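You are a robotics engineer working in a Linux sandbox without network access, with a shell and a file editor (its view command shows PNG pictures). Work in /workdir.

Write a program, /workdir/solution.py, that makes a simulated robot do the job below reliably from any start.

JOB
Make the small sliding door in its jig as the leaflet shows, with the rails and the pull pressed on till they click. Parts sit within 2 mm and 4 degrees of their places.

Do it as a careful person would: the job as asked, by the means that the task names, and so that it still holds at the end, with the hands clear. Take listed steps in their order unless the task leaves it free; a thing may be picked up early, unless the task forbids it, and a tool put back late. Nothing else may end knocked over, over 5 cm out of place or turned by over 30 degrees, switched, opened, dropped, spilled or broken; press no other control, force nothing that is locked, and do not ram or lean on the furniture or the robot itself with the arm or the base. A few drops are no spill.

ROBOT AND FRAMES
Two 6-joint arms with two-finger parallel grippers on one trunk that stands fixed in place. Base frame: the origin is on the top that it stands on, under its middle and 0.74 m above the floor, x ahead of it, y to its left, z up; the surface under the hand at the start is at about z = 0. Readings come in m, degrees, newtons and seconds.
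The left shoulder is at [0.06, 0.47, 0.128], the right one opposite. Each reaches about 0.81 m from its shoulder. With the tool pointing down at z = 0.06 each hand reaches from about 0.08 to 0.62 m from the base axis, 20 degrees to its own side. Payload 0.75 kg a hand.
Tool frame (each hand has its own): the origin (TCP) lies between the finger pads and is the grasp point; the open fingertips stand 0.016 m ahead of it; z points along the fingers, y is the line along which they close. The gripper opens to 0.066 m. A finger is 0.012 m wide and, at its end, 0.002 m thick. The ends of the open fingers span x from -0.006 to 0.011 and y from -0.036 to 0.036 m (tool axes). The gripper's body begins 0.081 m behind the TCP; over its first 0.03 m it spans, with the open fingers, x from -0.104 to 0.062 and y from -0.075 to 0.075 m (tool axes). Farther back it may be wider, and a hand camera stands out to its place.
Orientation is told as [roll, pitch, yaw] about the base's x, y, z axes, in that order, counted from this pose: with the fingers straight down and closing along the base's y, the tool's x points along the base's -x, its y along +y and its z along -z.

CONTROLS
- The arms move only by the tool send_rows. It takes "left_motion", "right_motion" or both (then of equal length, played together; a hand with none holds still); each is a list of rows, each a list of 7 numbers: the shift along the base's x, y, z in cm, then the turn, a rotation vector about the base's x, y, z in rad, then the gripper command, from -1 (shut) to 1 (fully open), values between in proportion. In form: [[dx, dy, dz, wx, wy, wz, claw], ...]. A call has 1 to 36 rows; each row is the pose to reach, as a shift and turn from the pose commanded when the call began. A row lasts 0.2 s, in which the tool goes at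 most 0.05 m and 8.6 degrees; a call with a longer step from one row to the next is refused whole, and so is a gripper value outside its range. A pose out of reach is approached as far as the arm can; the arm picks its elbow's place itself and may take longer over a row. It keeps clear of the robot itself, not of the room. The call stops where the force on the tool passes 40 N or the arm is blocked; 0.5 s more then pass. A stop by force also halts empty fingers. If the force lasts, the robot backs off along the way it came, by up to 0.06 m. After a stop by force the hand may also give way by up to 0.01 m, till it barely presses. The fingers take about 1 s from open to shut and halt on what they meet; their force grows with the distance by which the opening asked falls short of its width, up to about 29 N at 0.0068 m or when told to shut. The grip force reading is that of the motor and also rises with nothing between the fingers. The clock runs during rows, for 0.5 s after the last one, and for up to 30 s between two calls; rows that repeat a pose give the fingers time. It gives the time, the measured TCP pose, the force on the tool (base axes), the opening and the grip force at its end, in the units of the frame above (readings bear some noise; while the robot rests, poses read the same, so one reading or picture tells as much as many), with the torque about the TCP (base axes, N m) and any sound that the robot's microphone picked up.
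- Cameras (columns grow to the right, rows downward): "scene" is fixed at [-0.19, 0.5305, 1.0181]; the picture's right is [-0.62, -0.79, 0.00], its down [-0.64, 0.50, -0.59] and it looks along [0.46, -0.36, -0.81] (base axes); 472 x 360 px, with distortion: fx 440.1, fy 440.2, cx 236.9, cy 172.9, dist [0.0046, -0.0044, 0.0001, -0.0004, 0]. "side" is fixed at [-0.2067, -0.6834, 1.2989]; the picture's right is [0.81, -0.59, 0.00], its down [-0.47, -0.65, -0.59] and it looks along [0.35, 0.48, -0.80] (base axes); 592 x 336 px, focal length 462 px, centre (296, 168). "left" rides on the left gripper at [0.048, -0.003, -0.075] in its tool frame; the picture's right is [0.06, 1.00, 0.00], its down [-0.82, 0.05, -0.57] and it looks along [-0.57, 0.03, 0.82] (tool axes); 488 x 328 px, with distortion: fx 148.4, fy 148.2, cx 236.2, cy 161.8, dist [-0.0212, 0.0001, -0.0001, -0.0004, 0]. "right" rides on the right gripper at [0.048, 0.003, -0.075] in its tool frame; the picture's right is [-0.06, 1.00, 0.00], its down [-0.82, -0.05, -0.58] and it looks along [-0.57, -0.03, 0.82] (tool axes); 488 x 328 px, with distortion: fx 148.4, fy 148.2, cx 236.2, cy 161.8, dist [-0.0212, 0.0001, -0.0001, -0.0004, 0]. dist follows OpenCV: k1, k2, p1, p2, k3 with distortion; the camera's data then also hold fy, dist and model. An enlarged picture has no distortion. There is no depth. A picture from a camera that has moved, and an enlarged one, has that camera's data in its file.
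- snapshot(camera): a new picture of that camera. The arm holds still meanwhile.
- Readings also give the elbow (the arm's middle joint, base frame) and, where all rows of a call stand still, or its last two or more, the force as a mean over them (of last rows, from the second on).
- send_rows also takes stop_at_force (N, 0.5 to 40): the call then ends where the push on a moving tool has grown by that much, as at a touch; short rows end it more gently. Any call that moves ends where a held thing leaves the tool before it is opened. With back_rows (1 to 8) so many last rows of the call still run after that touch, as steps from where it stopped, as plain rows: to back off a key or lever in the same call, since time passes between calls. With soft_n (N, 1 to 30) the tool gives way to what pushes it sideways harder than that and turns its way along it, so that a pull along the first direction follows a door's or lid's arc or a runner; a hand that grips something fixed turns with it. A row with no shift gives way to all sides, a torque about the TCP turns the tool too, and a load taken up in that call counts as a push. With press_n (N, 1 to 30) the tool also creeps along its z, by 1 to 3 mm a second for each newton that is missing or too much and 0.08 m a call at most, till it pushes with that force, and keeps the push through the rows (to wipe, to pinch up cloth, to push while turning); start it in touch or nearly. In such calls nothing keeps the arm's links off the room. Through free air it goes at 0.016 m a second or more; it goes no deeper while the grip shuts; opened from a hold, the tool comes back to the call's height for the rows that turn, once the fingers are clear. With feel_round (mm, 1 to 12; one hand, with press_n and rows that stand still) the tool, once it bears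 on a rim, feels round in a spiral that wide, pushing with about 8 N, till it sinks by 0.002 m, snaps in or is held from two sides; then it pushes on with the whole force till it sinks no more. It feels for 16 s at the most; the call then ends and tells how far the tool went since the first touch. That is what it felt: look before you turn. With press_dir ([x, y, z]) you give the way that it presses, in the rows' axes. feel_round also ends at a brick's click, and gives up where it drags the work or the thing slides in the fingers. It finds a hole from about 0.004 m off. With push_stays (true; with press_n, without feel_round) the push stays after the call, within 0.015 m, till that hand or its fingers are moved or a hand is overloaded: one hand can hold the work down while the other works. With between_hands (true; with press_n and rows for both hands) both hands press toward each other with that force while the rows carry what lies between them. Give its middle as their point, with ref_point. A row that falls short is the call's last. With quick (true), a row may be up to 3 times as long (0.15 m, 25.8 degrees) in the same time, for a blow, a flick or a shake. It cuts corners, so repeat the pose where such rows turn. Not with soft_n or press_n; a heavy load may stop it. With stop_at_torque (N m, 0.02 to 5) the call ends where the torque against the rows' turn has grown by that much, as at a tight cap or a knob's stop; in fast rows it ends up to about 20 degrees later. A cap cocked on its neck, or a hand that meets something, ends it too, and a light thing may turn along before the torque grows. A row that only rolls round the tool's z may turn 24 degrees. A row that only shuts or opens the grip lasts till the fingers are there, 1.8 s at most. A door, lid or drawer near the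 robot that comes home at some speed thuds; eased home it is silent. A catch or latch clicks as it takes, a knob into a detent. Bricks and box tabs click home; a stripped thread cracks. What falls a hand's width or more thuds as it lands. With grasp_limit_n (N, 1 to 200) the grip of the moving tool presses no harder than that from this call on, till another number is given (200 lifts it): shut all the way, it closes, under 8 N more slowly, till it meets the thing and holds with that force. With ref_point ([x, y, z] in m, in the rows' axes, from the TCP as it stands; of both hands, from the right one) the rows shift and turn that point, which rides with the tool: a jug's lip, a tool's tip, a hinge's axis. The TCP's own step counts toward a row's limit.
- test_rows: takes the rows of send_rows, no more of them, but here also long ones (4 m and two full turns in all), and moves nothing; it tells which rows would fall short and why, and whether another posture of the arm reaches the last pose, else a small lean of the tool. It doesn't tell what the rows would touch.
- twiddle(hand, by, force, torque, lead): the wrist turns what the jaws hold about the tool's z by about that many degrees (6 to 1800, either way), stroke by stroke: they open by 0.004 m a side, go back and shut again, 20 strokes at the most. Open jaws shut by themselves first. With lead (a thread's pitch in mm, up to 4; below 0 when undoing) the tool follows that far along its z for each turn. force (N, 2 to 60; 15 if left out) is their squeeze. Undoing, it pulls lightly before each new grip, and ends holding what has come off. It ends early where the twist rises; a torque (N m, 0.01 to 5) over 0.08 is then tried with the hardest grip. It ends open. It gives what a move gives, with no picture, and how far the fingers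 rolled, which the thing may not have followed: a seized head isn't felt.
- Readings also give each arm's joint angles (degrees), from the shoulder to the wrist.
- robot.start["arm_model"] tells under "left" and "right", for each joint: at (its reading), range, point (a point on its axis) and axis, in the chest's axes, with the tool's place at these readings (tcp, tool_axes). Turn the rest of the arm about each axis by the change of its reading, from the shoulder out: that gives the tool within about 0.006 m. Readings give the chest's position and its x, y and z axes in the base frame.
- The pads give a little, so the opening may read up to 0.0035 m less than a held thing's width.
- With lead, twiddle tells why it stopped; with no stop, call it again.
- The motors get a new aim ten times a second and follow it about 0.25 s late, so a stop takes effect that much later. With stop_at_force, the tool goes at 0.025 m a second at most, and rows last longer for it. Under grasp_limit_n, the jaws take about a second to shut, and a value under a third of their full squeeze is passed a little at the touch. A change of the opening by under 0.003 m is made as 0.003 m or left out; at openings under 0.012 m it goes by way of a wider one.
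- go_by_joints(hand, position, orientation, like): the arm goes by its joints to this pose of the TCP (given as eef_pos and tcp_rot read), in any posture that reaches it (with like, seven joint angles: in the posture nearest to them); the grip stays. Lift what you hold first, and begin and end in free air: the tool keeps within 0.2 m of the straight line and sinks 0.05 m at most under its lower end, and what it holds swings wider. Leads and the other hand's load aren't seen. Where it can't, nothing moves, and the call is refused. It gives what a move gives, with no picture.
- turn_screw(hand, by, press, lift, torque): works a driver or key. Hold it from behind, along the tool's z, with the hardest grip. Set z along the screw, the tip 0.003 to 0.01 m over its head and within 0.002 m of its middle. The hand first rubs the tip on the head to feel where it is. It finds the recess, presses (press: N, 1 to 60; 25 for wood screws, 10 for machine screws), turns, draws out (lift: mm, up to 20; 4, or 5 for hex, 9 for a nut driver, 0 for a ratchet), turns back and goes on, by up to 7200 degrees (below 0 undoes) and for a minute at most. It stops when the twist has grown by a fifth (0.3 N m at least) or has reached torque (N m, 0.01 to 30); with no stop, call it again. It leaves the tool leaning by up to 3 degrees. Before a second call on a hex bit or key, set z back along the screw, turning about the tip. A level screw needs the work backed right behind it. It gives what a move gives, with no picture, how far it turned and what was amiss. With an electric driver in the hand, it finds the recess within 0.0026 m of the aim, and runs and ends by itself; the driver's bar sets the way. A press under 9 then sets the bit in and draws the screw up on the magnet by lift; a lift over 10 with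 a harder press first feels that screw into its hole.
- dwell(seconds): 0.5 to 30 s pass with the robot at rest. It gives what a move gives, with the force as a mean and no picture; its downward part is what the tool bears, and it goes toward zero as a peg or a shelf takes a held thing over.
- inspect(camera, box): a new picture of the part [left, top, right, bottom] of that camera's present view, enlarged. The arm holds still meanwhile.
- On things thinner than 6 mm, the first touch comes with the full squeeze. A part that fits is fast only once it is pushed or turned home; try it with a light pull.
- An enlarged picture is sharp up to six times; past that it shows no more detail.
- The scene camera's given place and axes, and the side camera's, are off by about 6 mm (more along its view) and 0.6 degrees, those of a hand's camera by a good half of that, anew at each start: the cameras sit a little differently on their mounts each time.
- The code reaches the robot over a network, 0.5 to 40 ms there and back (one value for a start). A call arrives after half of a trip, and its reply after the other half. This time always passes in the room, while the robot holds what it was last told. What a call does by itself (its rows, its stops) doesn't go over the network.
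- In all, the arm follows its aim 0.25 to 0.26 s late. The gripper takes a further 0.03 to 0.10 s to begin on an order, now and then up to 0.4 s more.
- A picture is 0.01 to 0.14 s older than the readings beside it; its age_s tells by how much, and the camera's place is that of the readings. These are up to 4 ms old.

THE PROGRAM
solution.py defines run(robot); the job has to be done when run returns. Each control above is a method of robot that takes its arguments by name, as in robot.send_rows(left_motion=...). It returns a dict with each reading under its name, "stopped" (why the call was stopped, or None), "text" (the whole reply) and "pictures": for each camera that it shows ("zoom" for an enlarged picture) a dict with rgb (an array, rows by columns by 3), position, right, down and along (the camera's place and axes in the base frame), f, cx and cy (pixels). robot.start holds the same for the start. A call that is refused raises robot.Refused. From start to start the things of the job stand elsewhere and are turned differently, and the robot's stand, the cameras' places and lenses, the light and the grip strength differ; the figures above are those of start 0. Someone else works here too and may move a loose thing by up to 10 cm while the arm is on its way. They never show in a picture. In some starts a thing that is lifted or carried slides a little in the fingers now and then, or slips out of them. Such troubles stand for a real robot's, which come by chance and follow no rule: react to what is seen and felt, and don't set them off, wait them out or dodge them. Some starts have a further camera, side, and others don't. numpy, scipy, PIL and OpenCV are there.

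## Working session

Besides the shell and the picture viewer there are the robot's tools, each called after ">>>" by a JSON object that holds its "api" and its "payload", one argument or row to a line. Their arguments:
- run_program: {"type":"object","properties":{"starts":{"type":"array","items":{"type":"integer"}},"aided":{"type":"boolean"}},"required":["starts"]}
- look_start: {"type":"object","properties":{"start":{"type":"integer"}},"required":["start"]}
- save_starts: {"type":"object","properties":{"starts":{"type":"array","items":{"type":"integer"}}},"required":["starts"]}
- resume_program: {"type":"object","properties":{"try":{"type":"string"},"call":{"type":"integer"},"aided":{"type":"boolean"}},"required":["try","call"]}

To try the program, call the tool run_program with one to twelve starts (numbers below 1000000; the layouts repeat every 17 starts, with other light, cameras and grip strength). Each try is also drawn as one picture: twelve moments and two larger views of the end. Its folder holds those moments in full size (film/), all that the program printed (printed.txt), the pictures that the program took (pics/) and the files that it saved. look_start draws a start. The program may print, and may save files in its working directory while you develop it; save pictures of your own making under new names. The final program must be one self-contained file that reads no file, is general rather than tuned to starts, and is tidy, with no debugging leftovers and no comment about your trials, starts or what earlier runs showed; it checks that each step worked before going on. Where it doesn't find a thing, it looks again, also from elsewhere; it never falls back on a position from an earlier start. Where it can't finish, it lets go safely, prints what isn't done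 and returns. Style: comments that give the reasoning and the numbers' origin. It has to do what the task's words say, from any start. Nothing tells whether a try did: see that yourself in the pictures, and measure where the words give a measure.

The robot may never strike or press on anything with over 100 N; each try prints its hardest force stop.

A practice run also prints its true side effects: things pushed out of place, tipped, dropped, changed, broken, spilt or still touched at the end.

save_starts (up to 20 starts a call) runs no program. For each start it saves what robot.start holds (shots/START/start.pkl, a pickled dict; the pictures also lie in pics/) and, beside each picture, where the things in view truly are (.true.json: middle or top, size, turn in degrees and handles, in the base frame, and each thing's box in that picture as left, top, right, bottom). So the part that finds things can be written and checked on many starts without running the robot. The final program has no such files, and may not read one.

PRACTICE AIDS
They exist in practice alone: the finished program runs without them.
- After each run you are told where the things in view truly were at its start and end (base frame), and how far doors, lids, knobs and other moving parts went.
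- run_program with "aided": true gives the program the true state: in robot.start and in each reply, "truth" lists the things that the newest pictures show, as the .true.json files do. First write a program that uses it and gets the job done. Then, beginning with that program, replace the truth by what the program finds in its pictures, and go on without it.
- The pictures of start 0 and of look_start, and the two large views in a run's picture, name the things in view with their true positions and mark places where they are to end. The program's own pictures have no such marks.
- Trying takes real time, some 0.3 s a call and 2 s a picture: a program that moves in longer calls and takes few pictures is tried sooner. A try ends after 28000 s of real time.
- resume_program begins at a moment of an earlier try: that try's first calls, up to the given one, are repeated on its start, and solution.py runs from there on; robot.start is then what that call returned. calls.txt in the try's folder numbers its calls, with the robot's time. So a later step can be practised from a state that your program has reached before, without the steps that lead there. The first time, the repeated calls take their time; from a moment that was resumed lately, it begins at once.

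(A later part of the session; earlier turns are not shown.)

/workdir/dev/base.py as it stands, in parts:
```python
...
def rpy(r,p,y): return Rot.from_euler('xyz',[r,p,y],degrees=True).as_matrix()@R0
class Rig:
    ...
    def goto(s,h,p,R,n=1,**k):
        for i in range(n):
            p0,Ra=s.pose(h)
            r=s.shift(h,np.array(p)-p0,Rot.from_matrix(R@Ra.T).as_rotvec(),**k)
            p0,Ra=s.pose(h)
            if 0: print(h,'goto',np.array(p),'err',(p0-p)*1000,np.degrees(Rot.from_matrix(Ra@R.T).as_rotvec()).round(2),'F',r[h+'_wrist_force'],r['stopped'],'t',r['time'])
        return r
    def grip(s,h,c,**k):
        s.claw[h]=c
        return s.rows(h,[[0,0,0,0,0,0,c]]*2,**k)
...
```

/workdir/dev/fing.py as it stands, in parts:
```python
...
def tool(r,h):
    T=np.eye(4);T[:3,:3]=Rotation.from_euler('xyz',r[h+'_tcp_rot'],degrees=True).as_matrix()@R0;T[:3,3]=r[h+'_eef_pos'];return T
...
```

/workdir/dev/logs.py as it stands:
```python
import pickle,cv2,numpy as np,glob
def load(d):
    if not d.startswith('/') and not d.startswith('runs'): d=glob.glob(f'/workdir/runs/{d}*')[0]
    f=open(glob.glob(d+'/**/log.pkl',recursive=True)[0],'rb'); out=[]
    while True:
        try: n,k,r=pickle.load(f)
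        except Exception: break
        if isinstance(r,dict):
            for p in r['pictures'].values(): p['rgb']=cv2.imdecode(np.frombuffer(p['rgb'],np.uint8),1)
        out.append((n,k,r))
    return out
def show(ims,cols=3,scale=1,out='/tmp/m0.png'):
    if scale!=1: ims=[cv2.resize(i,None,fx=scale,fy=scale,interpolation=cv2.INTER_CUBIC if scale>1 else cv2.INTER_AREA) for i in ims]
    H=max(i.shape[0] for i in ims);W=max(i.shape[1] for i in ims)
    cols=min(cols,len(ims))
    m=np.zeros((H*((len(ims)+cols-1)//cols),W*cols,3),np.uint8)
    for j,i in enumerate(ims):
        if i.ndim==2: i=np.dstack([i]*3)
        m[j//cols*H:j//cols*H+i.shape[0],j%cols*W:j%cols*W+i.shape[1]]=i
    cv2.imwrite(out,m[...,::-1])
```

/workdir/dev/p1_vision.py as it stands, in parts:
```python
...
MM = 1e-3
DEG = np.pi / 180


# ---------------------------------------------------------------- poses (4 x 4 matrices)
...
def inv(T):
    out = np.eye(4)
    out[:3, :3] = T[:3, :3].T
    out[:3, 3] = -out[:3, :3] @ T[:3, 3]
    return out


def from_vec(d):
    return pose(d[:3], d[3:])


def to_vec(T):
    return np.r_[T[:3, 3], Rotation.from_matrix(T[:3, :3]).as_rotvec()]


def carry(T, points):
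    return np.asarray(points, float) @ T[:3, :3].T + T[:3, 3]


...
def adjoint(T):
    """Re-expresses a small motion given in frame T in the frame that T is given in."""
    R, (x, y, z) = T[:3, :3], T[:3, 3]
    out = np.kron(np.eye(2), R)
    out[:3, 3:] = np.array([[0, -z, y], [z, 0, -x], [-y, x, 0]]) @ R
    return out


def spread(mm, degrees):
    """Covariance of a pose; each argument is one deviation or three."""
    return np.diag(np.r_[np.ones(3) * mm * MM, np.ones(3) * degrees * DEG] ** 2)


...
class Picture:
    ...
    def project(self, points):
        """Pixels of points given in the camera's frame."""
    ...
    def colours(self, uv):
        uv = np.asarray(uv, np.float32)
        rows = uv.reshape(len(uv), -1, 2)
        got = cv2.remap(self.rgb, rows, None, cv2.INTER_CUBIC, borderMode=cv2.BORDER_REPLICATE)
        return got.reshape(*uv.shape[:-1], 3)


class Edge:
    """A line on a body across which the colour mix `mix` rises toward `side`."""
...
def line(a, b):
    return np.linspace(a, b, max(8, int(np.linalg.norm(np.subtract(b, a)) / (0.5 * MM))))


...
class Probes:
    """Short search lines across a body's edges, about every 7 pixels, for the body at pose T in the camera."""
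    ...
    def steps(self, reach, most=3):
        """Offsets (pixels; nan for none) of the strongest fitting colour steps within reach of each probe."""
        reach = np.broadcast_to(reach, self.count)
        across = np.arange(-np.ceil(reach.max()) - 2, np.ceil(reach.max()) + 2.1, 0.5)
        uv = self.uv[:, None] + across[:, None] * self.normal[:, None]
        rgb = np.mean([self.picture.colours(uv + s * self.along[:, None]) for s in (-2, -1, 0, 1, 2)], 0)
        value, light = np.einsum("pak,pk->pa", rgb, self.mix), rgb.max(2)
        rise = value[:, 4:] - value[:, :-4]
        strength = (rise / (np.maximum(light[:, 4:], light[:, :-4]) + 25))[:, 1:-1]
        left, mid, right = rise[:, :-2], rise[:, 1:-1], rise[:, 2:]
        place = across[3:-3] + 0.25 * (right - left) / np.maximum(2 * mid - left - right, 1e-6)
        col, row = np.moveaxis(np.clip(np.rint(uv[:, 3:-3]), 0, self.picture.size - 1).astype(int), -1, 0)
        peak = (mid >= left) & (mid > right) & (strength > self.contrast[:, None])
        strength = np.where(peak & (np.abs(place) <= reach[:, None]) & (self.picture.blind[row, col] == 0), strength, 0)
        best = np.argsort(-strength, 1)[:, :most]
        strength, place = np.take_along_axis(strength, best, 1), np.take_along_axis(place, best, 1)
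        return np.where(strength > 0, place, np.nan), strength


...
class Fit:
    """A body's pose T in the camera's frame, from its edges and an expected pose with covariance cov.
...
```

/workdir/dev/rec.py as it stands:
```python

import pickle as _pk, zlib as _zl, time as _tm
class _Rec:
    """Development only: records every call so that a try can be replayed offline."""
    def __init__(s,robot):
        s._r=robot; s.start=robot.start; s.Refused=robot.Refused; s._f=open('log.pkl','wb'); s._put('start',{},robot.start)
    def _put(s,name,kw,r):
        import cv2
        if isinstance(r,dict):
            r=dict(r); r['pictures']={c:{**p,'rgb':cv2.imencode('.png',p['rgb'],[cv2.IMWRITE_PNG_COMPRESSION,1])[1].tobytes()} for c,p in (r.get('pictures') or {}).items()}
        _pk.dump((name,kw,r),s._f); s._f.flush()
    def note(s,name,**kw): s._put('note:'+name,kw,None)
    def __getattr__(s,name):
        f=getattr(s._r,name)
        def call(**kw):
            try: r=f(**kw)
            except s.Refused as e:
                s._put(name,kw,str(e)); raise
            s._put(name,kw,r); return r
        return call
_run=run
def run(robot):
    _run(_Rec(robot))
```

```bash
cd /workdir/dev && cat > fing2.py <<'E'
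from fing import *
groups=[];Ms={'left':[],'right':[]}
for d in ('005_start7','005_start2','005_start3','005_start11'):
    L=load(d);P=[]
    for n,k,r in L:
        if n=='send_rows': last=r
        if n in('snapshot','inspect'): P.append((last[k['camera']+'_width'],Picture(list(r['pictures'].values())[0])))
    groups+=[('right',P[19:27]),('left',P[53:61])]
for s in range(17):
    st=pickle.load(open(f'../shots/{s}/start.pkl','rb'))
    for h in Ms:
        p=Picture(st['pictures'][h]);Ms[h].append(to_vec(inv(tool(st,h))@p.given))
        if s not in(7,2,3,11): groups.append((h,[(st[h+'_width'],p)]))
for h in Ms: print(h,np.mean(Ms[h],0)*1000,np.std(Ms[h],0)*1000)
M={h:from_vec(np.mean(Ms[h],0)) for h in Ms}
G=np.array([[6.9,0,16],[-1.8,0,15.1],[6.7,2,16.3],[3.4,32.1,-18.7],[-29,8.3,-51.7]])*MM
DARK=(1,0,-0.4)
LN=[(2,3,(0,1,1)),(0,1,(0,-1,0)),(1,4,(0,-1,0)),(0,2,(1,0,1))]
def fingers(G,w):
    E=[]
    for s in(-1,1):
        for k,(a,b,side) in enumerate(LN):
            pts=line(G[a],G[a]+(G[b]-G[a])*(0.9 if b>2 else 1))*[1,s,1]+[0,s*w/2,0]
            E.append(Edge(f'{k}',pts,np.array(side)*[1,s,1],DARK,0.2))
    return E
X=np.zeros((len(groups),6));off=np.zeros(2)
for it in range(3):
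    obs=[]
    for g,(h,pics) in enumerate(groups):
        for w,p in pics:
            A=adjoint(M[h])
            f=Fit(p,lambda eye:(fingers(G,w),[]),inv(M[h]),A@spread(3,0.4)@A.T)
            if f.share<0.5: print('bad',g,w,f.share);continue
            pr=f.probes;ok=f.hit
            k=pr.edge[ok]%4;s=np.where(pr.edge[ok]<4,-1,1)
            a=np.array([LN[i][0] for i in k]);b=np.array([LN[i][1] for i in k])
            q=pr.points[ok].copy();q[:,1]=q[:,1]*s-w/2
            t=np.sum((q-G[a])*(G[b]-G[a]),1)/np.sum((G[b]-G[a])**2,1)
            obs.append((g,h,w,p,a,b,t,s,pr.uv[ok]+pr.normal[ok]*f.places[ok,None],pr.normal[ok]))
    G0=G.copy()
    def res(x):
        G=x[:15].reshape(5,3);X=x[19:].reshape(-1,6);r=[]
        Ti=[inv(M[h]@from_vec(X[g])) for g,(h,_) in enumerate(groups)]
        for g,h,w,p,a,b,t,s,uv,n in obs:
            q=G[a]+(G[b]-G[a])*t[:,None];q[:,1]=(q[:,1]+w/2)*s
            z=p.f[0]>150
            r.append((np.sum((p.project(carry(Ti[g],q))+(x[15:17]*100 if not z else 0)-uv)*n,1)+100*x[17+int(z)])/0.5)
        return np.r_[np.concatenate(r),(X/np.r_[[.002]*3,[.0035]*3]).ravel(),(G-G0).ravel()/.01]
    s=least_squares(res,np.r_[G.ravel(),0,0,0,0,X.ravel()],x_scale=.01,max_nfev=4)
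    G=s.x[:15].reshape(5,3);X=s.x[19:].reshape(-1,6)
    print(G*1000,'off',s.x[15:19]*100,'rms px',s.fun.std()*.5)
print((X*np.r_[[1000]*3,[57.3]*3])[:10]);print(X.std(0)*np.r_[[1000]*3,[57.3]*3],np.abs(X).max(0)*np.r_[[1000]*3,[57.3]*3])
E
time python3 fing2.py
```

```text
left [  47.917   -2.94   -74.661 -490.156 -461.57  1459.711] [0.371 0.421 0.18  0.985 0.999 0.918]
right [  48.082    2.858  -74.163 -469.081 -497.723 1574.456] [0.425 0.592 0.172 0.942 1.126 0.845]
bad 0 0.0 0.4230769230769231
bad 0 0.0 0.2807017543859649
bad 1 0.023 0.48717948717948717
bad 1 0.0 0.42
bad 1 0.0 0.2966101694915254
bad 2 0.0 0.34615384615384615
bad 2 0.0 0.1509433962264151
bad 3 0.0 0.40384615384615385
bad 3 0.0 0.3076923076923077
bad 4 0.0229 0.47413793103448276
bad 4 0.0 0.4423076923076923
bad 4 0.0 0.2982456140350877
bad 5 0.0 0.3877551020408163
bad 5 0.0 0.25688073394495414
bad 6 0.0229 0.45217391304347826
bad 6 0.0 0.4807692307692308
bad 6 0.0 0.3684210526315789
bad 7 0.0229 0.46551724137931033
bad 7 0.0 0.4807692307692308
bad 7 0.0 0.42857142857142855
[[-13.73   -1.241  12.805]
 [ -2.428  -1.223  14.646]
 [ 13.104 -19.575  28.897]
 [  5.156  -3.132  33.498]
 [  6.385  -4.334  30.186]] off [-0.125 -3.213 -1.42  -4.556] rms px 0.4755681774303532
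bad 0 0.0659 0.10714285714285714
bad 0 0.0659 0.07407407407407407
bad 0 0.0461 0.13333333333333333
bad 0 0.0461 0.025974025974025976
bad 0 0.023 0.17857142857142858
bad 0 0.023 0.10256410256410256
bad 0 0.0 0.14285714285714285
bad 0 0.0 0.0641025641025641
bad 1 0.0659 0.13793103448275862
bad 1 0.0659 0.05263157894736842
bad 1 0.0461 0.1875
bad 1 0.0461 0.1511627906976744
bad 1 0.023 0.07142857142857142
bad 1 0.023 0.07317073170731707
bad 1 0.0 0.10714285714285714
bad 1 0.0 0.038461538461538464
bad 2 0.066 0.07692307692307693
bad 2 0.066 0.09210526315789473
bad 2 0.046 0.07142857142857142
bad 2 0.046 0.10526315789473684
bad 2 0.023 0.07142857142857142
bad 2 0.023 0.0641025641025641
bad 2 0.0 0.03571428571428571
bad 2 0.0 0.02564102564102564
bad 3 0.066 0.0967741935483871
bad 3 0.066 0.09333333333333334
bad 3 0.046 0.07142857142857142
bad 3 0.046 0.0
bad 3 0.023 0.07142857142857142
bad 3 0.023 0.11538461538461539
bad 3 0.0 0.03571428571428571
bad 3 0.0 0.05128205128205128
bad 4 0.066 0.13333333333333333
bad 4 0.066 0.1267605633802817
bad 4 0.0459 0.06666666666666667
bad 4 0.0459 0.09210526315789473
bad 4 0.0229 0.07142857142857142
bad 4 0.0229 0.05128205128205128
bad 4 0.0 0.03571428571428571
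bad 4 0.0 0.038461538461538464
bad 5 0.066 0.07692307692307693
bad 5 0.066 0.14864864864864866
bad 5 0.0459 0.03571428571428571
bad 5 0.0459 0.11842105263157894
bad 5 0.0229 0.07142857142857142
bad 5 0.0229 0.07692307692307693
bad 5 0.0 0.21428571428571427
bad 5 0.0 0.10256410256410256
bad 6 0.066 0.038461538461538464
bad 6 0.066 0.10666666666666667
bad 6 0.0459 0.12903225806451613
bad 6 0.0459 0.02531645569620253
bad 6 0.0229 0.07142857142857142
bad 6 0.0229 0.05128205128205128
bad 6 0.0 0.10714285714285714
bad 6 0.0 0.02564102564102564
bad 7 0.066 0.1111111111111111
bad 7 0.066 0.10526315789473684
bad 7 0.0459 0.14285714285714285
bad 7 0.0459 0.09090909090909091
bad 7 0.0229 0.14285714285714285
bad 7 0.0229 0.14634146341463414
bad 7 0.0 0.03571428571428571
bad 7 0.0 0.02564102564102564
bad 8 0.0659 0.10344827586206896
bad 9 0.0659 0.14814814814814814
bad 10 0.0659 0.15625
bad 11 0.0659 0.07692307692307693
bad 12 0.066 0.12903225806451613
bad 13 0.066 0.11538461538461539
bad 14 0.0659 0.07692307692307693
bad 15 0.0659 0.07142857142857142
bad 16 0.066 0.038461538461538464
bad 17 0.066 0.038461538461538464
bad 18 0.066 0.11538461538461539
bad 19 0.066 0.13333333333333333
bad 20 0.0661 0.17857142857142858
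bad 21 0.0661 0.07692307692307693
bad 22 0.066 0.11538461538461539
bad 23 0.066 0.15384615384615385
bad 24 0.066 0.07407407407407407
bad 25 0.066 0.13793103448275862
bad 26 0.0659 0.15384615384615385
bad 27 0.0659 0.0
bad 28 0.0661 0.1111111111111111
bad 29 0.0661 0.20833333333333334
bad 30 0.0659 0.20689655172413793
bad 31 0.0659 0.037037037037037035
bad 32 0.0661 0.03571428571428571
bad 33 0.0661 0.13793103448275862Traceback (most recent call last):
  File "/workdir/dev/fing2.py", line 49, in <module>
    s=least_squares(res,np.r_[G.ravel(),0,0,0,0,X.ravel()],x_scale=.01,max_nfev=4)
    return func(*args, **kwargs)
    vector_fun = VectorFunction(
        fun_wrapped,
    ...<6 lines>...
        workers=workers
    )
    self._update_fun()
    ~~~~~~~~~~~~~~~~^^
    self.f = self.fun_wrapped(xp_copy(self.x))
             ~~~~~~~~~~~~~~~~^^^^^^^^^^^^^^^^^
    return np.atleast_1d(self.fun(x))
                         ~~~~~~~~^^^
    return self.f(x, *self.args, **self.kwargs)
           ~~~~~~^^^^^^^^^^^^^^^^^^^^^^^^^^^^^^
  File "/workdir/dev/fing2.py", line 48, in res
    return np.r_[np.concatenate(r),(X/np.r_[[.002]*3,[.0035]*3]).ravel(),(G-G0).ravel()/.01]
                 ~~~~~~~~~~~~~~^^^
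ValueError: need at least one array to concatenate

real	0m10.159s
user	0m10.631s
sys	0m0.444s
```

```bash
cd /workdir/dev && cat >> logs.py <<'E'
def draw(f,img=None,scale=2):
    from p1_vision import carry
    if img is None: img=cv2.resize(f.picture.rgb.astype(np.uint8),None,fx=scale,fy=scale,interpolation=cv2.INTER_CUBIC)
    if not hasattr(f,'probes'): return img
    uv=f.picture.project(carry(f.T,f.probes.points))
    for q,h in zip(uv,f.hit): cv2.circle(img,tuple((((q+.5)*scale-.5)*16).astype(int).tolist()),20,(0,255,0) if h else (255,0,255),-1,cv2.LINE_AA,4)
    return img
def rays(p,uv):
    K=np.array([[p.f[0],0,p.centre[0]],[0,p.f[1],p.centre[1]],[0,0,1]])
    q=cv2.undistortPointsIter(np.array(uv,float).reshape(-1,1,2),K,p.dist,None,None,(3,30,1e-9)).reshape(-1,2)
    return np.c_[q,np.ones(len(q))]
E
python3 - <<'E'
s=open('/workdir/dev/fing2.py').read()
s=s.replace("pr.uv[ok]+pr.normal[ok]*f.places[ok,None],pr.normal[ok]))","rays(p,pr.uv[ok]+pr.normal[ok]*f.places[ok,None]),pr.normal[ok]))")
s=s.replace("if f.share<0.5: print('bad',g,w,f.share);continue","if g==0: ims.append(draw(f,scale=1))\n            if f.share<0.4: continue").replace("    obs=[]\n","    obs=[];ims=[]\n")
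a=s.index("            q=G[a]+(G[b]-G[a])*t[:,None]");b=s.index("        return np.r_[np.concatenate(r)")
s=s[:a]+"""            qa,qb=G[a].copy(),G[b].copy();qa[:,1]=(qa[:,1]+w/2)*s;qb[:,1]=(qb[:,1]+w/2)*s
            l=np.cross(carry(Ti[g],qa),carry(Ti[g],qb));l/=np.linalg.norm(l[:,:2],axis=1,keepdims=True);l*=np.sign(np.sum(l[:,:2]*n,1))[:,None]
            z=p.f[0]>150
            r.append((np.sum(l*uv,1)*p.f[0]-(l[:,:2]@x[15:17]*100 if not z else 0)-100*x[17+int(z)])/0.5)
"""+s[b:]
s=s.replace("(G-G0).ravel()/.01","(G-G0).ravel()/.003").replace("range(3):","range(5):").replace("    print(G*1000,","    print(len(obs),(G*1000).ravel(),")+"\nshow([ims[i] for i in (0,4,6,1,5,7)])\n"
open('/workdir/dev/fing2.py','w').write(s)
E
time python3 fing2.py 2>&1 | tail -22
```

```text
left [  47.917   -2.94   -74.661 -490.156 -461.57  1459.711] [0.371 0.421 0.18  0.985 0.999 0.918]
right [  48.082    2.858  -74.163 -469.081 -497.723 1574.456] [0.425 0.592 0.172 0.942 1.126 0.845]
81 [  8.683  -1.881  16.112  -2.618  -2.09   14.802   9.268   2.698  11.404   7.054  29.413 -21.153 -27.482   5.914 -52.543] off [-0.253 -3.008 -2.601 -8.235] rms px 0.9362543114378633
72 [  9.843  -0.859  14.812  -0.951  -0.563  15.794   7.949   1.691  17.721  18.008  15.719 -23.362 -25.976   6.517 -53.028] off [-0.048 -0.03  -0.393 -0.872] rms px 0.5359751819421261
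89 [  8.607   0.141  16.75   -0.805  -0.116  16.094   9.445   0.692  14.783  17.5    16.432 -23.174 -25.173   6.435 -53.318] off [-0.001  0.167  0.119  0.602] rms px 0.6314052655215414
90 [  8.542   1.208  17.179  -0.887   0.998  16.28    8.86    0.068  14.384  16.784  16.696 -23.209 -25.741   7.373 -53.028] off [0.02  0.111 1.542 4.387] rms px 0.6623400434431754
87 [  8.573  -2.534  17.737  -2.026  -2.524  18.243  11.769   1.806  15.625  18.752  17.393 -22.565 -27.45    5.724 -52.606] off [  0.133   0.32   -4.113 -11.418] rms px 0.9277604700009389
[[ -1.626  -1.411  -0.36    0.159  -0.187   0.264]
 [  5.018   3.976  -7.415   0.12   -1.348   0.278]
 [  1.017   0.037   4.816   0.356  -0.292   0.024]
 [  0.346   0.49   -1.661  -0.014  -0.264  -0.273]
 [  1.3    -1.32   -0.691   0.093   0.217  -0.113]
 [ -3.398   1.605   4.161  -0.099   0.515  -0.175]
 [ -2.965  -1.521  -2.912  -0.226   0.233   0.108]
 [  2.307  -1.892 -10.444  -0.091  -0.532  -0.457]
 [  2.437   2.249  -2.412   0.007   0.025   0.074]
 [ -0.309   2.948  -2.097  -0.117   0.02   -0.189]]
[2.226 1.615 4.025 0.113 0.281 0.164] [ 5.018  3.976 10.444  0.356  1.348  0.457]
real	0m39.688s
user	0m43.250s
sys	0m0.547s
```

View /tmp/m0.png

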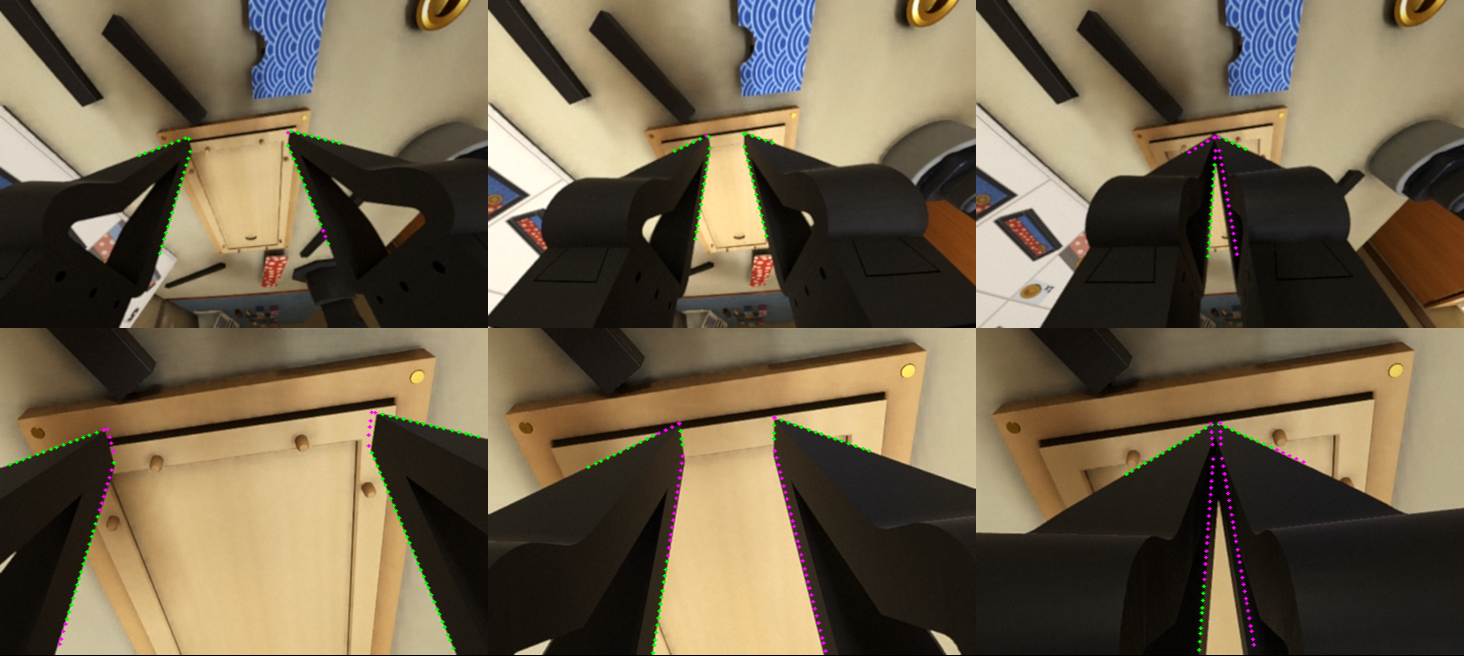

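```bash
cd /workdir/dev && python3 - <<'E'
s=open('/workdir/dev/fing2.py').read()
s=s.replace("pr=f.probes;ok=f.hit","pr=f.probes;ok=(f.places!=0)")
s=s.replace("        for w,p in pics:\n","        for w,p in pics:\n            if w<0.04: continue\n")
s=s.replace("(G-G0).ravel()/.003","(G-G0).ravel()/.002,x[15:19]*100/np.array([.5,.5,.05,.05]),G[:2,1]/1e-4,(G[0,2]-.016)/3e-4")
s=s.replace("max_nfev=4","max_nfev=12").replace("range(5):","range(3):").replace("(0,4,6,1,5,7)","(0,1,3)")
open('/workdir/dev/fing2.py','w').write(s)
E
time python3 fing2.py 2>&1 | tail -22
```

```text
left [  47.917   -2.94   -74.661 -490.156 -461.57  1459.711] [0.371 0.421 0.18  0.985 0.999 0.918]
right [  48.082    2.858  -74.163 -469.081 -497.723 1574.456] [0.425 0.592 0.172 0.942 1.126 0.845]
58 [  6.689   0.157  15.765  -2.235  -0.088  14.495  10.125  -1.993   7.297   0.558  34.671 -12.596 -26.516   6.743 -52.755] off [-0.002 -3.623  0.66  -0.243] rms px 0.5494445026449358
58 [  7.931   0.285  16.298  -1.641   0.044  14.946  11.506  -3.54    7.736  -3.064  35.397   6.785 -28.651   8.237 -51.711] off [ 0.137 -1.898  0.384 -0.193] rms px 1.223899753784021
58 [  8.392  -0.107  16.425  -1.073  -0.1    16.67    7.136   2.151  19.09    2.014  33.262   1.524 -26.549   6.991 -52.611] off [ 0.025 -0.778  0.084  0.001] rms px 0.5590787266644994
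[[-1.356 -1.247 -0.051  0.056 -0.377 -0.02 ]
 [ 2.157  2.97  -5.665 -0.01  -0.019  0.065]
 [ 0.974  0.305  5.021  0.735 -0.264 -0.001]
 [-0.071  1.782 -1.89   0.274 -0.118 -0.379]
 [ 1.936 -1.363  0.038  0.102 -0.155 -0.101]
 [-3.177  1.555  4.653  0.173  0.399 -0.242]
 [-2.523 -1.874 -1.809 -0.362 -0.008 -0.031]
 [ 1.063 -2.549 -8.002  0.029  0.08  -0.463]
 [ 2.111  3.121 -3.411 -0.054  0.055 -0.117]
 [-0.067  3.728 -3.029 -0.153 -0.06  -0.025]]
[1.991 1.732 3.518 0.178 0.223 0.187] [4.905 4.14  8.002 0.735 0.702 0.634]
real	0m31.517s
user	0m37.366s
sys	0m0.468s
```

View /tmp/m0.png

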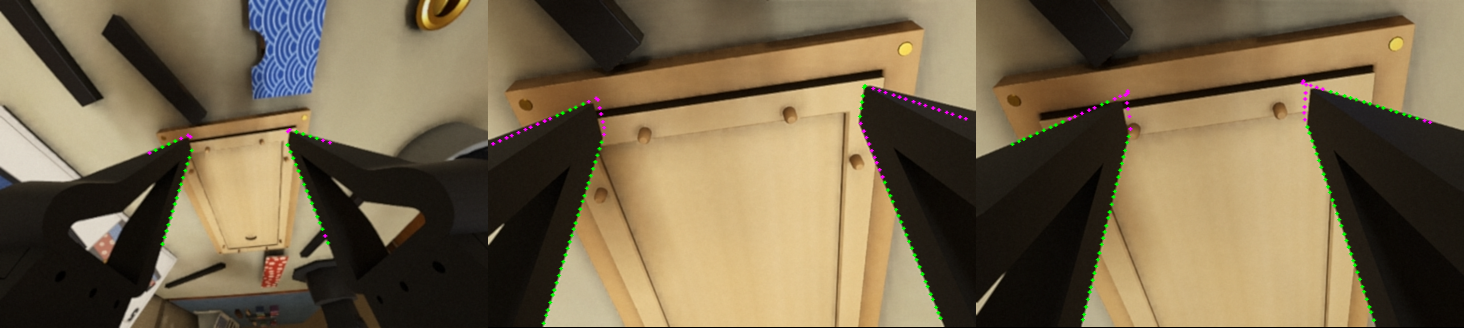

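```bash
cd /workdir/dev && cat > zchk.py <<'E'
from fing import *
for d in ('005_start7','005_start2'):
    L=load(d);P=[Picture(list(r['pictures'].values())[0]) for n,k,r in L if n in('snapshot','inspect')]
    for i,j in ((19,20),(21,22),(53,54),(27,28),(27,29),(61,62),(61,63),(31,32)):
        a,z=P[i],P[j]
        u,v=np.meshgrid(np.arange(z.size[0]),np.arange(z.size[1]))
        q=np.dstack([(u-z.centre[0])/z.f[0],(v-z.centre[1])/z.f[1],np.ones(u.shape)])
        A=a.colours(a.project(q))[...,1].copy();B=cv2.GaussianBlur(z.rgb[...,1],(0,0),z.f[0]/a.f[0]*.6)
        cc,W=cv2.findTransformECC(A,B,np.eye(2,3,dtype=np.float32),cv2.MOTION_AFFINE,(3,100,1e-7),None,1)
        c=z.size/2
        print(d,i,j,round(cc,4),(W[:,:2]-np.eye(2)).ravel()*1000,'shift in full px',(W@np.r_[c,1]-c)*a.f[0]/z.f[0], A.mean(),B.mean())
E
python3 zchk.py
```

```text
005_start7 19 20 0.9969 [-2.385  0.581 -0.232 -1.297] shift in full px [-0.031 -0.088] 116.66631 117.86762
005_start7 21 22 0.9974 [-3.219 -0.701  0.343 -2.659] shift in full px [-0.001 -0.157] 108.03642 94.942406
005_start7 53 54 0.9969 [-3.709  0.849 -0.745  0.039] shift in full px [-0.038 -0.272] 122.9435 106.191986
005_start7 27 28 0.9833 [-0.96   2.44  -0.416  0.907] shift in full px [-0.075  0.215] 187.10516 189.31073
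005_start7 27 29 0.9922 [-4.995  2.107 -4.381  7.937] shift in full px [-0.025 -0.322] 126.765305 117.80047
005_start7 61 62 0.9726 [-7.532 -4.552  4.733  1.753] shift in full px [-0.384  0.52 ] 168.0394 164.10065
005_start7 61 63 0.9867 [ 1.961 -6.186 -4.258 -1.224] shift in full px [-0.466 -0.267] 98.3744 90.04122
005_start7 31 32 0.9931 [ 5.069 -6.617 -0.377 11.655] shift in full px [-0.493 -0.057] 136.48997 129.3207
005_start2 19 20 0.9971 [-2.695 -0.5   -1.659 -1.647] shift in full px [-0.044 -0.125] 156.33427 146.05911
005_start2 21 22 0.9977 [-2.584 -0.295 -0.216 -2.134] shift in full px [-0.05  -0.194] 139.14134 127.229485
005_start2 53 54 0.9967 [-2.925  0.632  0.36  -2.475] shift in full px [ 0.004 -0.244] 126.446304 136.65945
005_start2 27 28 0.9748 [-2.051  2.478  2.932  7.123] shift in full px [0.084 0.242] 201.712 189.71451
005_start2 27 29 0.9878 [ 6.838 -1.095 -4.337  7.272] shift in full px [ 0.368 -0.196] 135.93506 131.209
005_start2 61 62 0.979 [-6.464 -2.862 -0.131  0.327] shift in full px [0.016 0.386] 210.89919 197.16351
005_start2 61 63 0.9876 [-2.073 -6.059 -2.419 -1.612] shift in full px [-0.103 -0.224] 126.05817 114.430756
005_start2 31 32 0.9933 [ 2.177 -4.117 -0.946  3.492] shift in full px [-0.264 -0.054] 140.71408 155.68596
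```

```bash
cd /workdir/dev && python3 - <<'E'
s=open('p1_vision.py').read()
s=s.replace('''        rise = value[:, 4:] - value[:, :-4]
        strength = (rise / (np.maximum(light[:, 4:], light[:, :-4]) + 25))[:, 1:-1]
''','''        strength = ((value[:, 4:] - value[:, :-4]) / (np.maximum(light[:, 4:], light[:, :-4]) + 25))[:, 1:-1]
        # The lens blurs light, not pixel values, so a step is placed on the values with the gamma taken out.
        linear = np.einsum("pak,pk->pa", np.maximum(rgb, 0) ** GAMMA, self.mix)
        rise = linear[:, 4:] - linear[:, :-4]
''').replace("DEG = np.pi / 180\n","DEG = np.pi / 180\nGAMMA = 2.2\n")
open('p1_vision.py','w').write(s)
s=open('fing2.py').read()
s=s[:s.index("X=np.zeros((len(groups),6))")]+'''
import p1_vision,sys
p1_vision.GAMMA=float(sys.argv[1])
obs=[];rng=np.random.default_rng(0)
for g,(h,pics) in enumerate(groups):
    for w,p in pics:
        if w<0.02: continue
        A=adjoint(M[h])
        if w>0.06 and p.f[0]<150: T=Fit(p,lambda eye:(fingers(G,w),[]),inv(M[h]),A@spread(3,0.4)@A.T).T
        pr=Probes(p,T,fingers(G,w));pl=pr.steps(6,1)[0][:,0]
        for e in range(8):
            if e%4==3 or (w<0.04 and e%4==2): continue
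            ok=(pr.edge==e)&~np.isnan(pl)
            if ok.sum()<(1 if e%4==1 else 4): continue
            uv=rays(p,pr.uv[ok]+pr.normal[ok]*pl[ok,None]);n=pr.normal[ok]
            if len(uv)>3:
                best=None
                for t in range(50):
                    i,j=rng.choice(len(uv),2,replace=False);l=np.cross(uv[i],uv[j]);l/=np.linalg.norm(l[:2]);inl=np.abs(uv@l)*p.f[0]<0.4
                    if best is None or inl.sum()>best.sum(): best=inl
                uv,n=uv[best],n[best]
            obs.append((g,w,p.f[0],e%4,-1 if e<4 else 1,uv,n.mean(0)))
G0=np.array([G[2],G[3],G[0],G[1],G[1],G[4]])
def res(x,split=False):
    G=x[:18].reshape(6,3);X=x[20:].reshape(-1,6);r=[]
    Ti=[inv(M[h]@from_vec(X[g])) for g,(h,_) in enumerate(groups)]
    for g,w,f,k,s,uv,n in obs:
        q=G[2*k:2*k+2].copy();q[:,1]=(q[:,1]+w/2)*s;q=carry(Ti[g],q)
        l=np.cross(*q);l/=np.linalg.norm(l[:2]);l*=np.sign(l[:2]@n)
        r.append((uv@l*f-100*x[18+int(f>150)])/0.2*(1 if split else min(1,3/len(uv))**.5))
    if split: return r
    return np.r_[np.concatenate(r),(X/np.r_[.002,.002,.004,[.0035]*3]).ravel(),(G-G0).ravel()/.01,G[2:4,1]/1e-4,(G[2,2]-.016)/3e-4,(G[3]-G[4])/1e-4,(G[0]-G[2]-[0,.002,0])/5e-4,x[18:20]*100/.5]
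s=least_squares(res,np.r_[G0.ravel(),0,0,np.zeros(6*len(groups))],x_scale=.01,max_nfev=8)
G=s.x[:18].reshape(6,3);X=s.x[20:].reshape(-1,6);U=np.r_[[1000]*3,[57.3]*3]
print(G*1000,'bias',s.x[18:20]*100,s.cost)
r=res(s.x,True)
for k in range(3): print(k,[np.concatenate([q for q,o in zip(r,obs) if o[3]==k and (o[2]>150)==z]).std()*.2 for z in(0,1)])
print((X*U)[:8]);print(X.mean(0)*U,X.std(0)*U,np.abs(X).max(0)*U)
'''
open('fing3.py','w').write(s)
E
export OMP_NUM_THREADS=1; python3 fing3.py 2.2 > /tmp/a & python3 fing3.py 1.0 | tail -18| head -9; wait; tail -18 /tmp/a
```

```text
[[  7.726   0.781  16.125]
 [ 14.992  17.912 -22.774]
 [  4.45    0.597  16.312]
 [ -2.073  -0.27    9.624]
 [ -2.318   0.256   9.761]
 [-24.65    6.226 -53.432]] bias [-0.12  0.37] 7929.7519119652125
0 [np.float64(0.8323420784043162), np.float64(0.2436496940501856)]
1 [np.float64(1.4120825459068067), np.float64(1.128683342926118)]
2 [np.float64(0.546216872424675), np.float64(0.3680669148599185)]
[[  7.946   0.673  16.472]
 [ 15.658  16.974 -22.582]
 [  3.905   0.584  16.471]
 [ -1.519  -0.236   9.811]
 [ -1.763   0.146   9.936]
 [-24.502   6.289 -53.503]] bias [0.057 0.171] 8183.767681223145
0 [np.float64(0.6716795985909887), np.float64(0.31027580162013896)]
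1 [np.float64(1.4442301495086043), np.float64(1.7168317434928089)]
2 [np.float64(0.45923153768018293), np.float64(0.6119284018414004)]
[[ -0.629   1.137  -3.102   0.55   -0.783   0.243]
 [  1.91    4.557  -8.58   -0.243   0.111  -0.046]
 [  0.798   3.117   0.922   0.721  -0.116   0.126]
 [  0.019   3.128  -4.184   0.455  -0.094  -0.26 ]
 [  1.626   1.243  -3.091   0.554   0.003  -0.118]
 [ -2.721   4.055   0.973  -0.019   0.113  -0.242]
 [ -3.912   1.735  -6.462   0.535   0.911   0.376]
 [  1.246   0.284 -11.233   0.569  -0.03   -0.577]]
[ 0.048  0.385 -1.84   0.003  0.108 -0.133] [2.822 2.724 4.194 0.342 0.817 0.629] [ 7.67   6.79  11.233  0.721  2.976  2.09 ]
```

```bash
cd /workdir/dev && cat >> fing3.py <<'E'
for k in range(3):
    for sd in(-1,1):
        print(k,sd,[np.array([q.mean()*.2 for q,o in zip(r,obs) if o[3]==k and o[4]==sd and o[2]>150 and abs(o[1]-w)<.005]).round(1) for w in(.066,.046,.023)])
for k in range(3):
    for sd in(-1,1):
        print(k,sd,[np.array([q.mean()*.2 for q,o in zip(r,obs) if o[3]==k and o[4]==sd and o[2]<150 and abs(o[1]-w)<.005]).round(1) for w in(.066,)])
E
export OMP_NUM_THREADS=1; python3 fing3.py 2.2 | tail -13 | sed 's/array//g'
```

```text
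0 1 [([ 0.1, -0. , -0. ,  0. , -0.1,  0.1,  0.5, -0.1]), ([-0.1, -0.2, -0.1, -0.1,  0. , -0. ,  0.1, -0.1]), ([ 0.3, -0.1,  0. , -0.2,  0.3, -0. , -0.8, -0.1])]
1 -1 [([-1.3,  1.2,  2. ]), ([ 0. , -1.8, -1.4, -1.8]), ([-0. ,  1. , -0.1,  0.6, -0.4,  1.1,  1.2, -0. ])]
1 1 [([-1.4,  5.1]), ([-1.1, -0. , -1.4, -4.3, -1. ]), ([ 1. ,  1. ,  0.5,  0.2,  0.8, -0.5, -2. ,  0.7])]
2 -1 [([-0.2,  0.7,  0. ,  0. ,  0.4,  0.5, -0.6,  0.1]), ([ 0.2,  0.5, -0. , -0.1,  0. , -0.1, -1. , -0.3]), ([], dtype=float64)]
2 1 [([ 0.3,  0.5, -0.1,  0.1,  0.5,  0.6, -1.5,  0.3]), ([ 0.4,  0.6, -0.3, -0.1, -0.1,  0.2, -1.2, -0.1]), ([], dtype=float64)]
0 -1 [([ 0.1,  0.1,  0.2,  0. ,  0.1, -0.1, -0. ,  0. , -0.2,  0.1, -0.1, -0.3, -0.1, -0. , -0. , -0.2, -0.1,  1. ,  0.1,  0.1, -0.2, -0. ,  0.2,  0.2, -0. ,  0.4, -0.3,  0.8, -0. ,  0.2])]
0 1 [([ 0.1,  0.3, -0. ,  0.1, -0. ,  0.1,  0. , -0. , -0.2,  0.2,  0.2,  0.3, -0. , -0. , -0.2, -1. ,  0.2,  0.1, -0. , -0. ,  0.1,  0.1,  0. , -0.4, -0.1, -0.7,  0.2,  0.1])]
1 -1 [([-0.9, -2.4, -1.9, -1.8, -2.4,  2.1,  1.3, -1.2,  2.2,  2.4,  1. ,  1.9, -0.5, -1.1, -0.6,  2.2, -1.6, -1.1,  2.3, -0.5, -1.3])]
1 1 [([-2.2, -0.7, -1.7, -2.9, -1.5,  1.2,  2. , -1.4, -1.1,  1.4, -1.5,  1.2,  1.6,  1.6, -1.2, -0.4,  1.2,  1.8, -1.4, -0.9,  1.2,  1.5,  1.4, -1.2, -1.1])]
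2 -1 [([ 0.2,  0.4,  0.2,  0.2,  0.3,  0.3, -0.2,  0.2, -0.8, -0.4,  0.5, -0. , -0.9, -0. , -0. ,  0. , -0.9, -0.3, -0.7,  0.4,  0.4,  0.2, -0.8, -0. , -0. ,  0.6,  0.4,  0. ,  0.1, -0. , -0.9,  0.3,
       -0. ,  0.5])]
2 1 [([ 0.3,  0.3,  0.1,  0.1,  0.3,  0.3, -0.3,  0.1, -0.4, -0.8,  0.6,  0.4, -0.5,  0.6,  0. , -0. , -0.4, -0.6,  0. , -0.8,  0.5,  0.2, -0.4, -0.7, -0. ,  0.5,  0.4,  0. , -0.1, -0.4, -0.5, -0.6,
        0.5,  0.4])]
```

```bash
cd /workdir/dev && cat >> logs.py <<'E'
def lm(res,x,n=10,h=1e-6,verbose=False):
    lam=1e-4;r=res(x)
    for it in range(n):
        J=np.array([(res(x+h*e)-r)/h for e in np.eye(len(x))]).T;H=J.T@J;g=J.T@r
        for k in range(12):
            d=-np.linalg.solve(H+lam*np.diag(np.diag(H)+1e-9),g);r2=res(x+d)
            if r2@r2<r@r: lam/=10;break
            lam*=10
        else: break
        done=r@r-r2@r2<1e-4*(r@r);x,r=x+d,r2
        if verbose: print(it,r@r/2,lam)
        if done: break
    class S: pass
    s=S();s.x=x;s.fun=r;s.cost=r@r/2;s.H=H;return s
E
sed -i 's/^s=least_squares(res,\(.*\),x_scale=.01,max_nfev=8)/s=lm(res,\1,12,verbose=True)/; s/pr.steps(6,1)/pr.steps(4 if p.f[0]<150 else 10,1)/' fing3.py; export OMP_NUM_THREADS=1; python3 fing3.py 2.2 | sed 's/array//g' | tail -38 | head -32
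```

```text
right [  48.082    2.858  -74.163 -469.081 -497.723 1574.456] [0.425 0.592 0.172 0.942 1.126 0.845]
0 18894.716245739543 1e-05
1 6541.201301206576 1.0000000000000002e-06
2 6349.571779394097 1.0000000000000002e-07
3 6341.234194927518 1.0000000000000002e-08
4 6340.992417910262 1.0000000000000003e-09
[[  7.815   0.905  15.607]
 [ 14.732  19.265 -22.85 ]
 [  6.435   0.475  16.106]
 [ -2.207  -0.17   11.851]
 [ -2.283   0.241  11.92 ]
 [-25.715   6.597 -53.073]] bias [0.447 1.254] 6340.992417910262
0 [np.float64(0.9630988792114072), np.float64(0.24579080001425813)]
1 [np.float64(1.3068019991214728), np.float64(0.44542390241225194)]
2 [np.float64(0.5510112022603134), np.float64(0.31205086913070135)]
[[-0.734  0.242 -0.7    0.394 -0.671  0.282]
 [ 1.854  4.951 -7.093  0.19   0.128 -0.013]
 [ 1.177  2.27   3.516  0.632 -0.359  0.055]
 [-0.39   2.295 -1.698  0.357  0.146 -0.199]
 [ 1.818  0.436 -0.778  0.443 -0.098 -0.141]
 [-2.912  3.636  3.131  0.087  0.225 -0.184]
 [-2.098 -0.24  -2.578 -0.038 -0.203  0.156]
 [ 0.62  -0.919 -8.605  0.28   0.335 -0.481]]
[ 0.302  0.111 -0.291  0.004 -0.011 -0.004] [2.266 2.277 3.785 0.315 0.694 0.599] [4.991 5.841 8.605 1.015 2.059 1.424]
0 -1 [([ 0. ,  0.1,  0. ,  0. , -0. , -0.1, -0. ,  0. ]), ([0.1, 0. , 0. , 0.1, 0.1, 0.1, 0. , 0.2]), ([-0.3,  0.1, -0.1,  0. , -0.1,  0.1, -0.3,  0. ])]
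0 1 [([ 0.1,  0.1, -0. ,  0.1, -0. , -0. ,  0. , -0. ]), ([ 0.1, -0.2,  0.1,  0. ,  0.1,  0.1,  0.2, -0. ]), ([ 0.1, -0.2,  0.1, -0.3,  0.1,  0. ,  0.2, -0.3])]
1 -1 [([-0.7, -0.3, -0.3,  0.2, -0.5, -0.2,  0. ]), ([ 0.2,  0.2, -0.7, -0.2, -0.5, -0.3, -0.2, -0.1]), ([ 0.3,  0.1,  0.1,  0.3, -0. ,  0.2,  0.2, -0. ])]
1 1 [([-0.5, -0.4, -0.6,  0.1, -0.3, -0.3, -0.1]), ([ 0.1,  0.2, -0.4, -0.4, -0.2, -0.8, -0.2, -0.1]), ([ 0.3,  0.2,  0.3,  0.1,  0. , -0.1,  0. ,  0.1])]
2 -1 [([0. , 0.1, 0.3, 0.4, 0.4, 0.6, 0.3, 0.4]), ([ 0.2,  0. ,  0.1, -0.1, -0.1, -0.2, -0.2, -0.3]), ([], dtype=float64)]
2 1 [([ 0.3, -0.1,  0.5,  0.2,  0.6,  0.6,  0.6,  0.2]), ([ 0.2,  0. , -0. , -0.1, -0.2,  0. , -0.2, -0.3]), ([], dtype=float64)]
0 -1 [([ 0.1,  0. ,  0.2,  0. ,  0.1,  0. ,  0.1,  0.1, -0.5,  0.1, -0.1, -0.6, -0.1, -0. , -0. , -0.6, -0.3,  0.1,  1. , -0.5, -0. ,  0.1,  0.1, -0. , -0.6, -0. ,  0.1])]
0 1 [([ 0.1,  0.1,  0. ,  0.1,  0. ,  0.1,  0.1, -0. , -0.5,  0. ,  0.1,  0.2, -0. , -0. , -0.5, -0.5,  0.1, -1. , -0.2, -0. ,  0.1, -0. ,  0. , -0. , -0.2, -0.5,  0.1,  0. ])]
```

```bash
cd /workdir && cat dev/base.py > solution.py; cat >> solution.py <<'E'
def lean(yaw,tilt,roll=0):
    return Rot.from_euler('z',yaw,degrees=True).as_matrix()@rpy(roll,tilt,0)
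def run(robot):
    g=Rig(robot)
    for h,s in (('right',-1),('left',1)):
        g.goto(h,[0.30,s*0.47,0.32],rpy(0,0,0))
    for h,s in (('right',-1),('left',1)):
        for x,y,z,yaw,t in [(0.32,0.5,0.32,90,0),(0.32,0.32,0.32,90,0),(0.3,0.15,0.32,90,0),(0.27,0.08,0.3,0,0),(0.27,0.3,0.32,0,28),(0.27,0.3,0.32,0,0),(0.3,0.3,0.32,0,-22)]:
            g.goto(h,[x,s*y,z],lean(-s*yaw,t),1,hold=1)
            robot.snapshot(camera=h)
        g.goto(h,[0.40,s*0.55,0.1],lean(0,15),1)
        for c in (1,0.4):
            g.grip(h,c); g.grip(h,c)
            robot.snapshot(camera=h)
            robot.inspect(camera=h,box=[110,100,370,275])
        g.grip(h,1)
        g.goto(h,[0.30,s*0.47,0.32],rpy(0,0,0))
E
cat dev/rec.py >> solution.py
```

```text
(no output)
```

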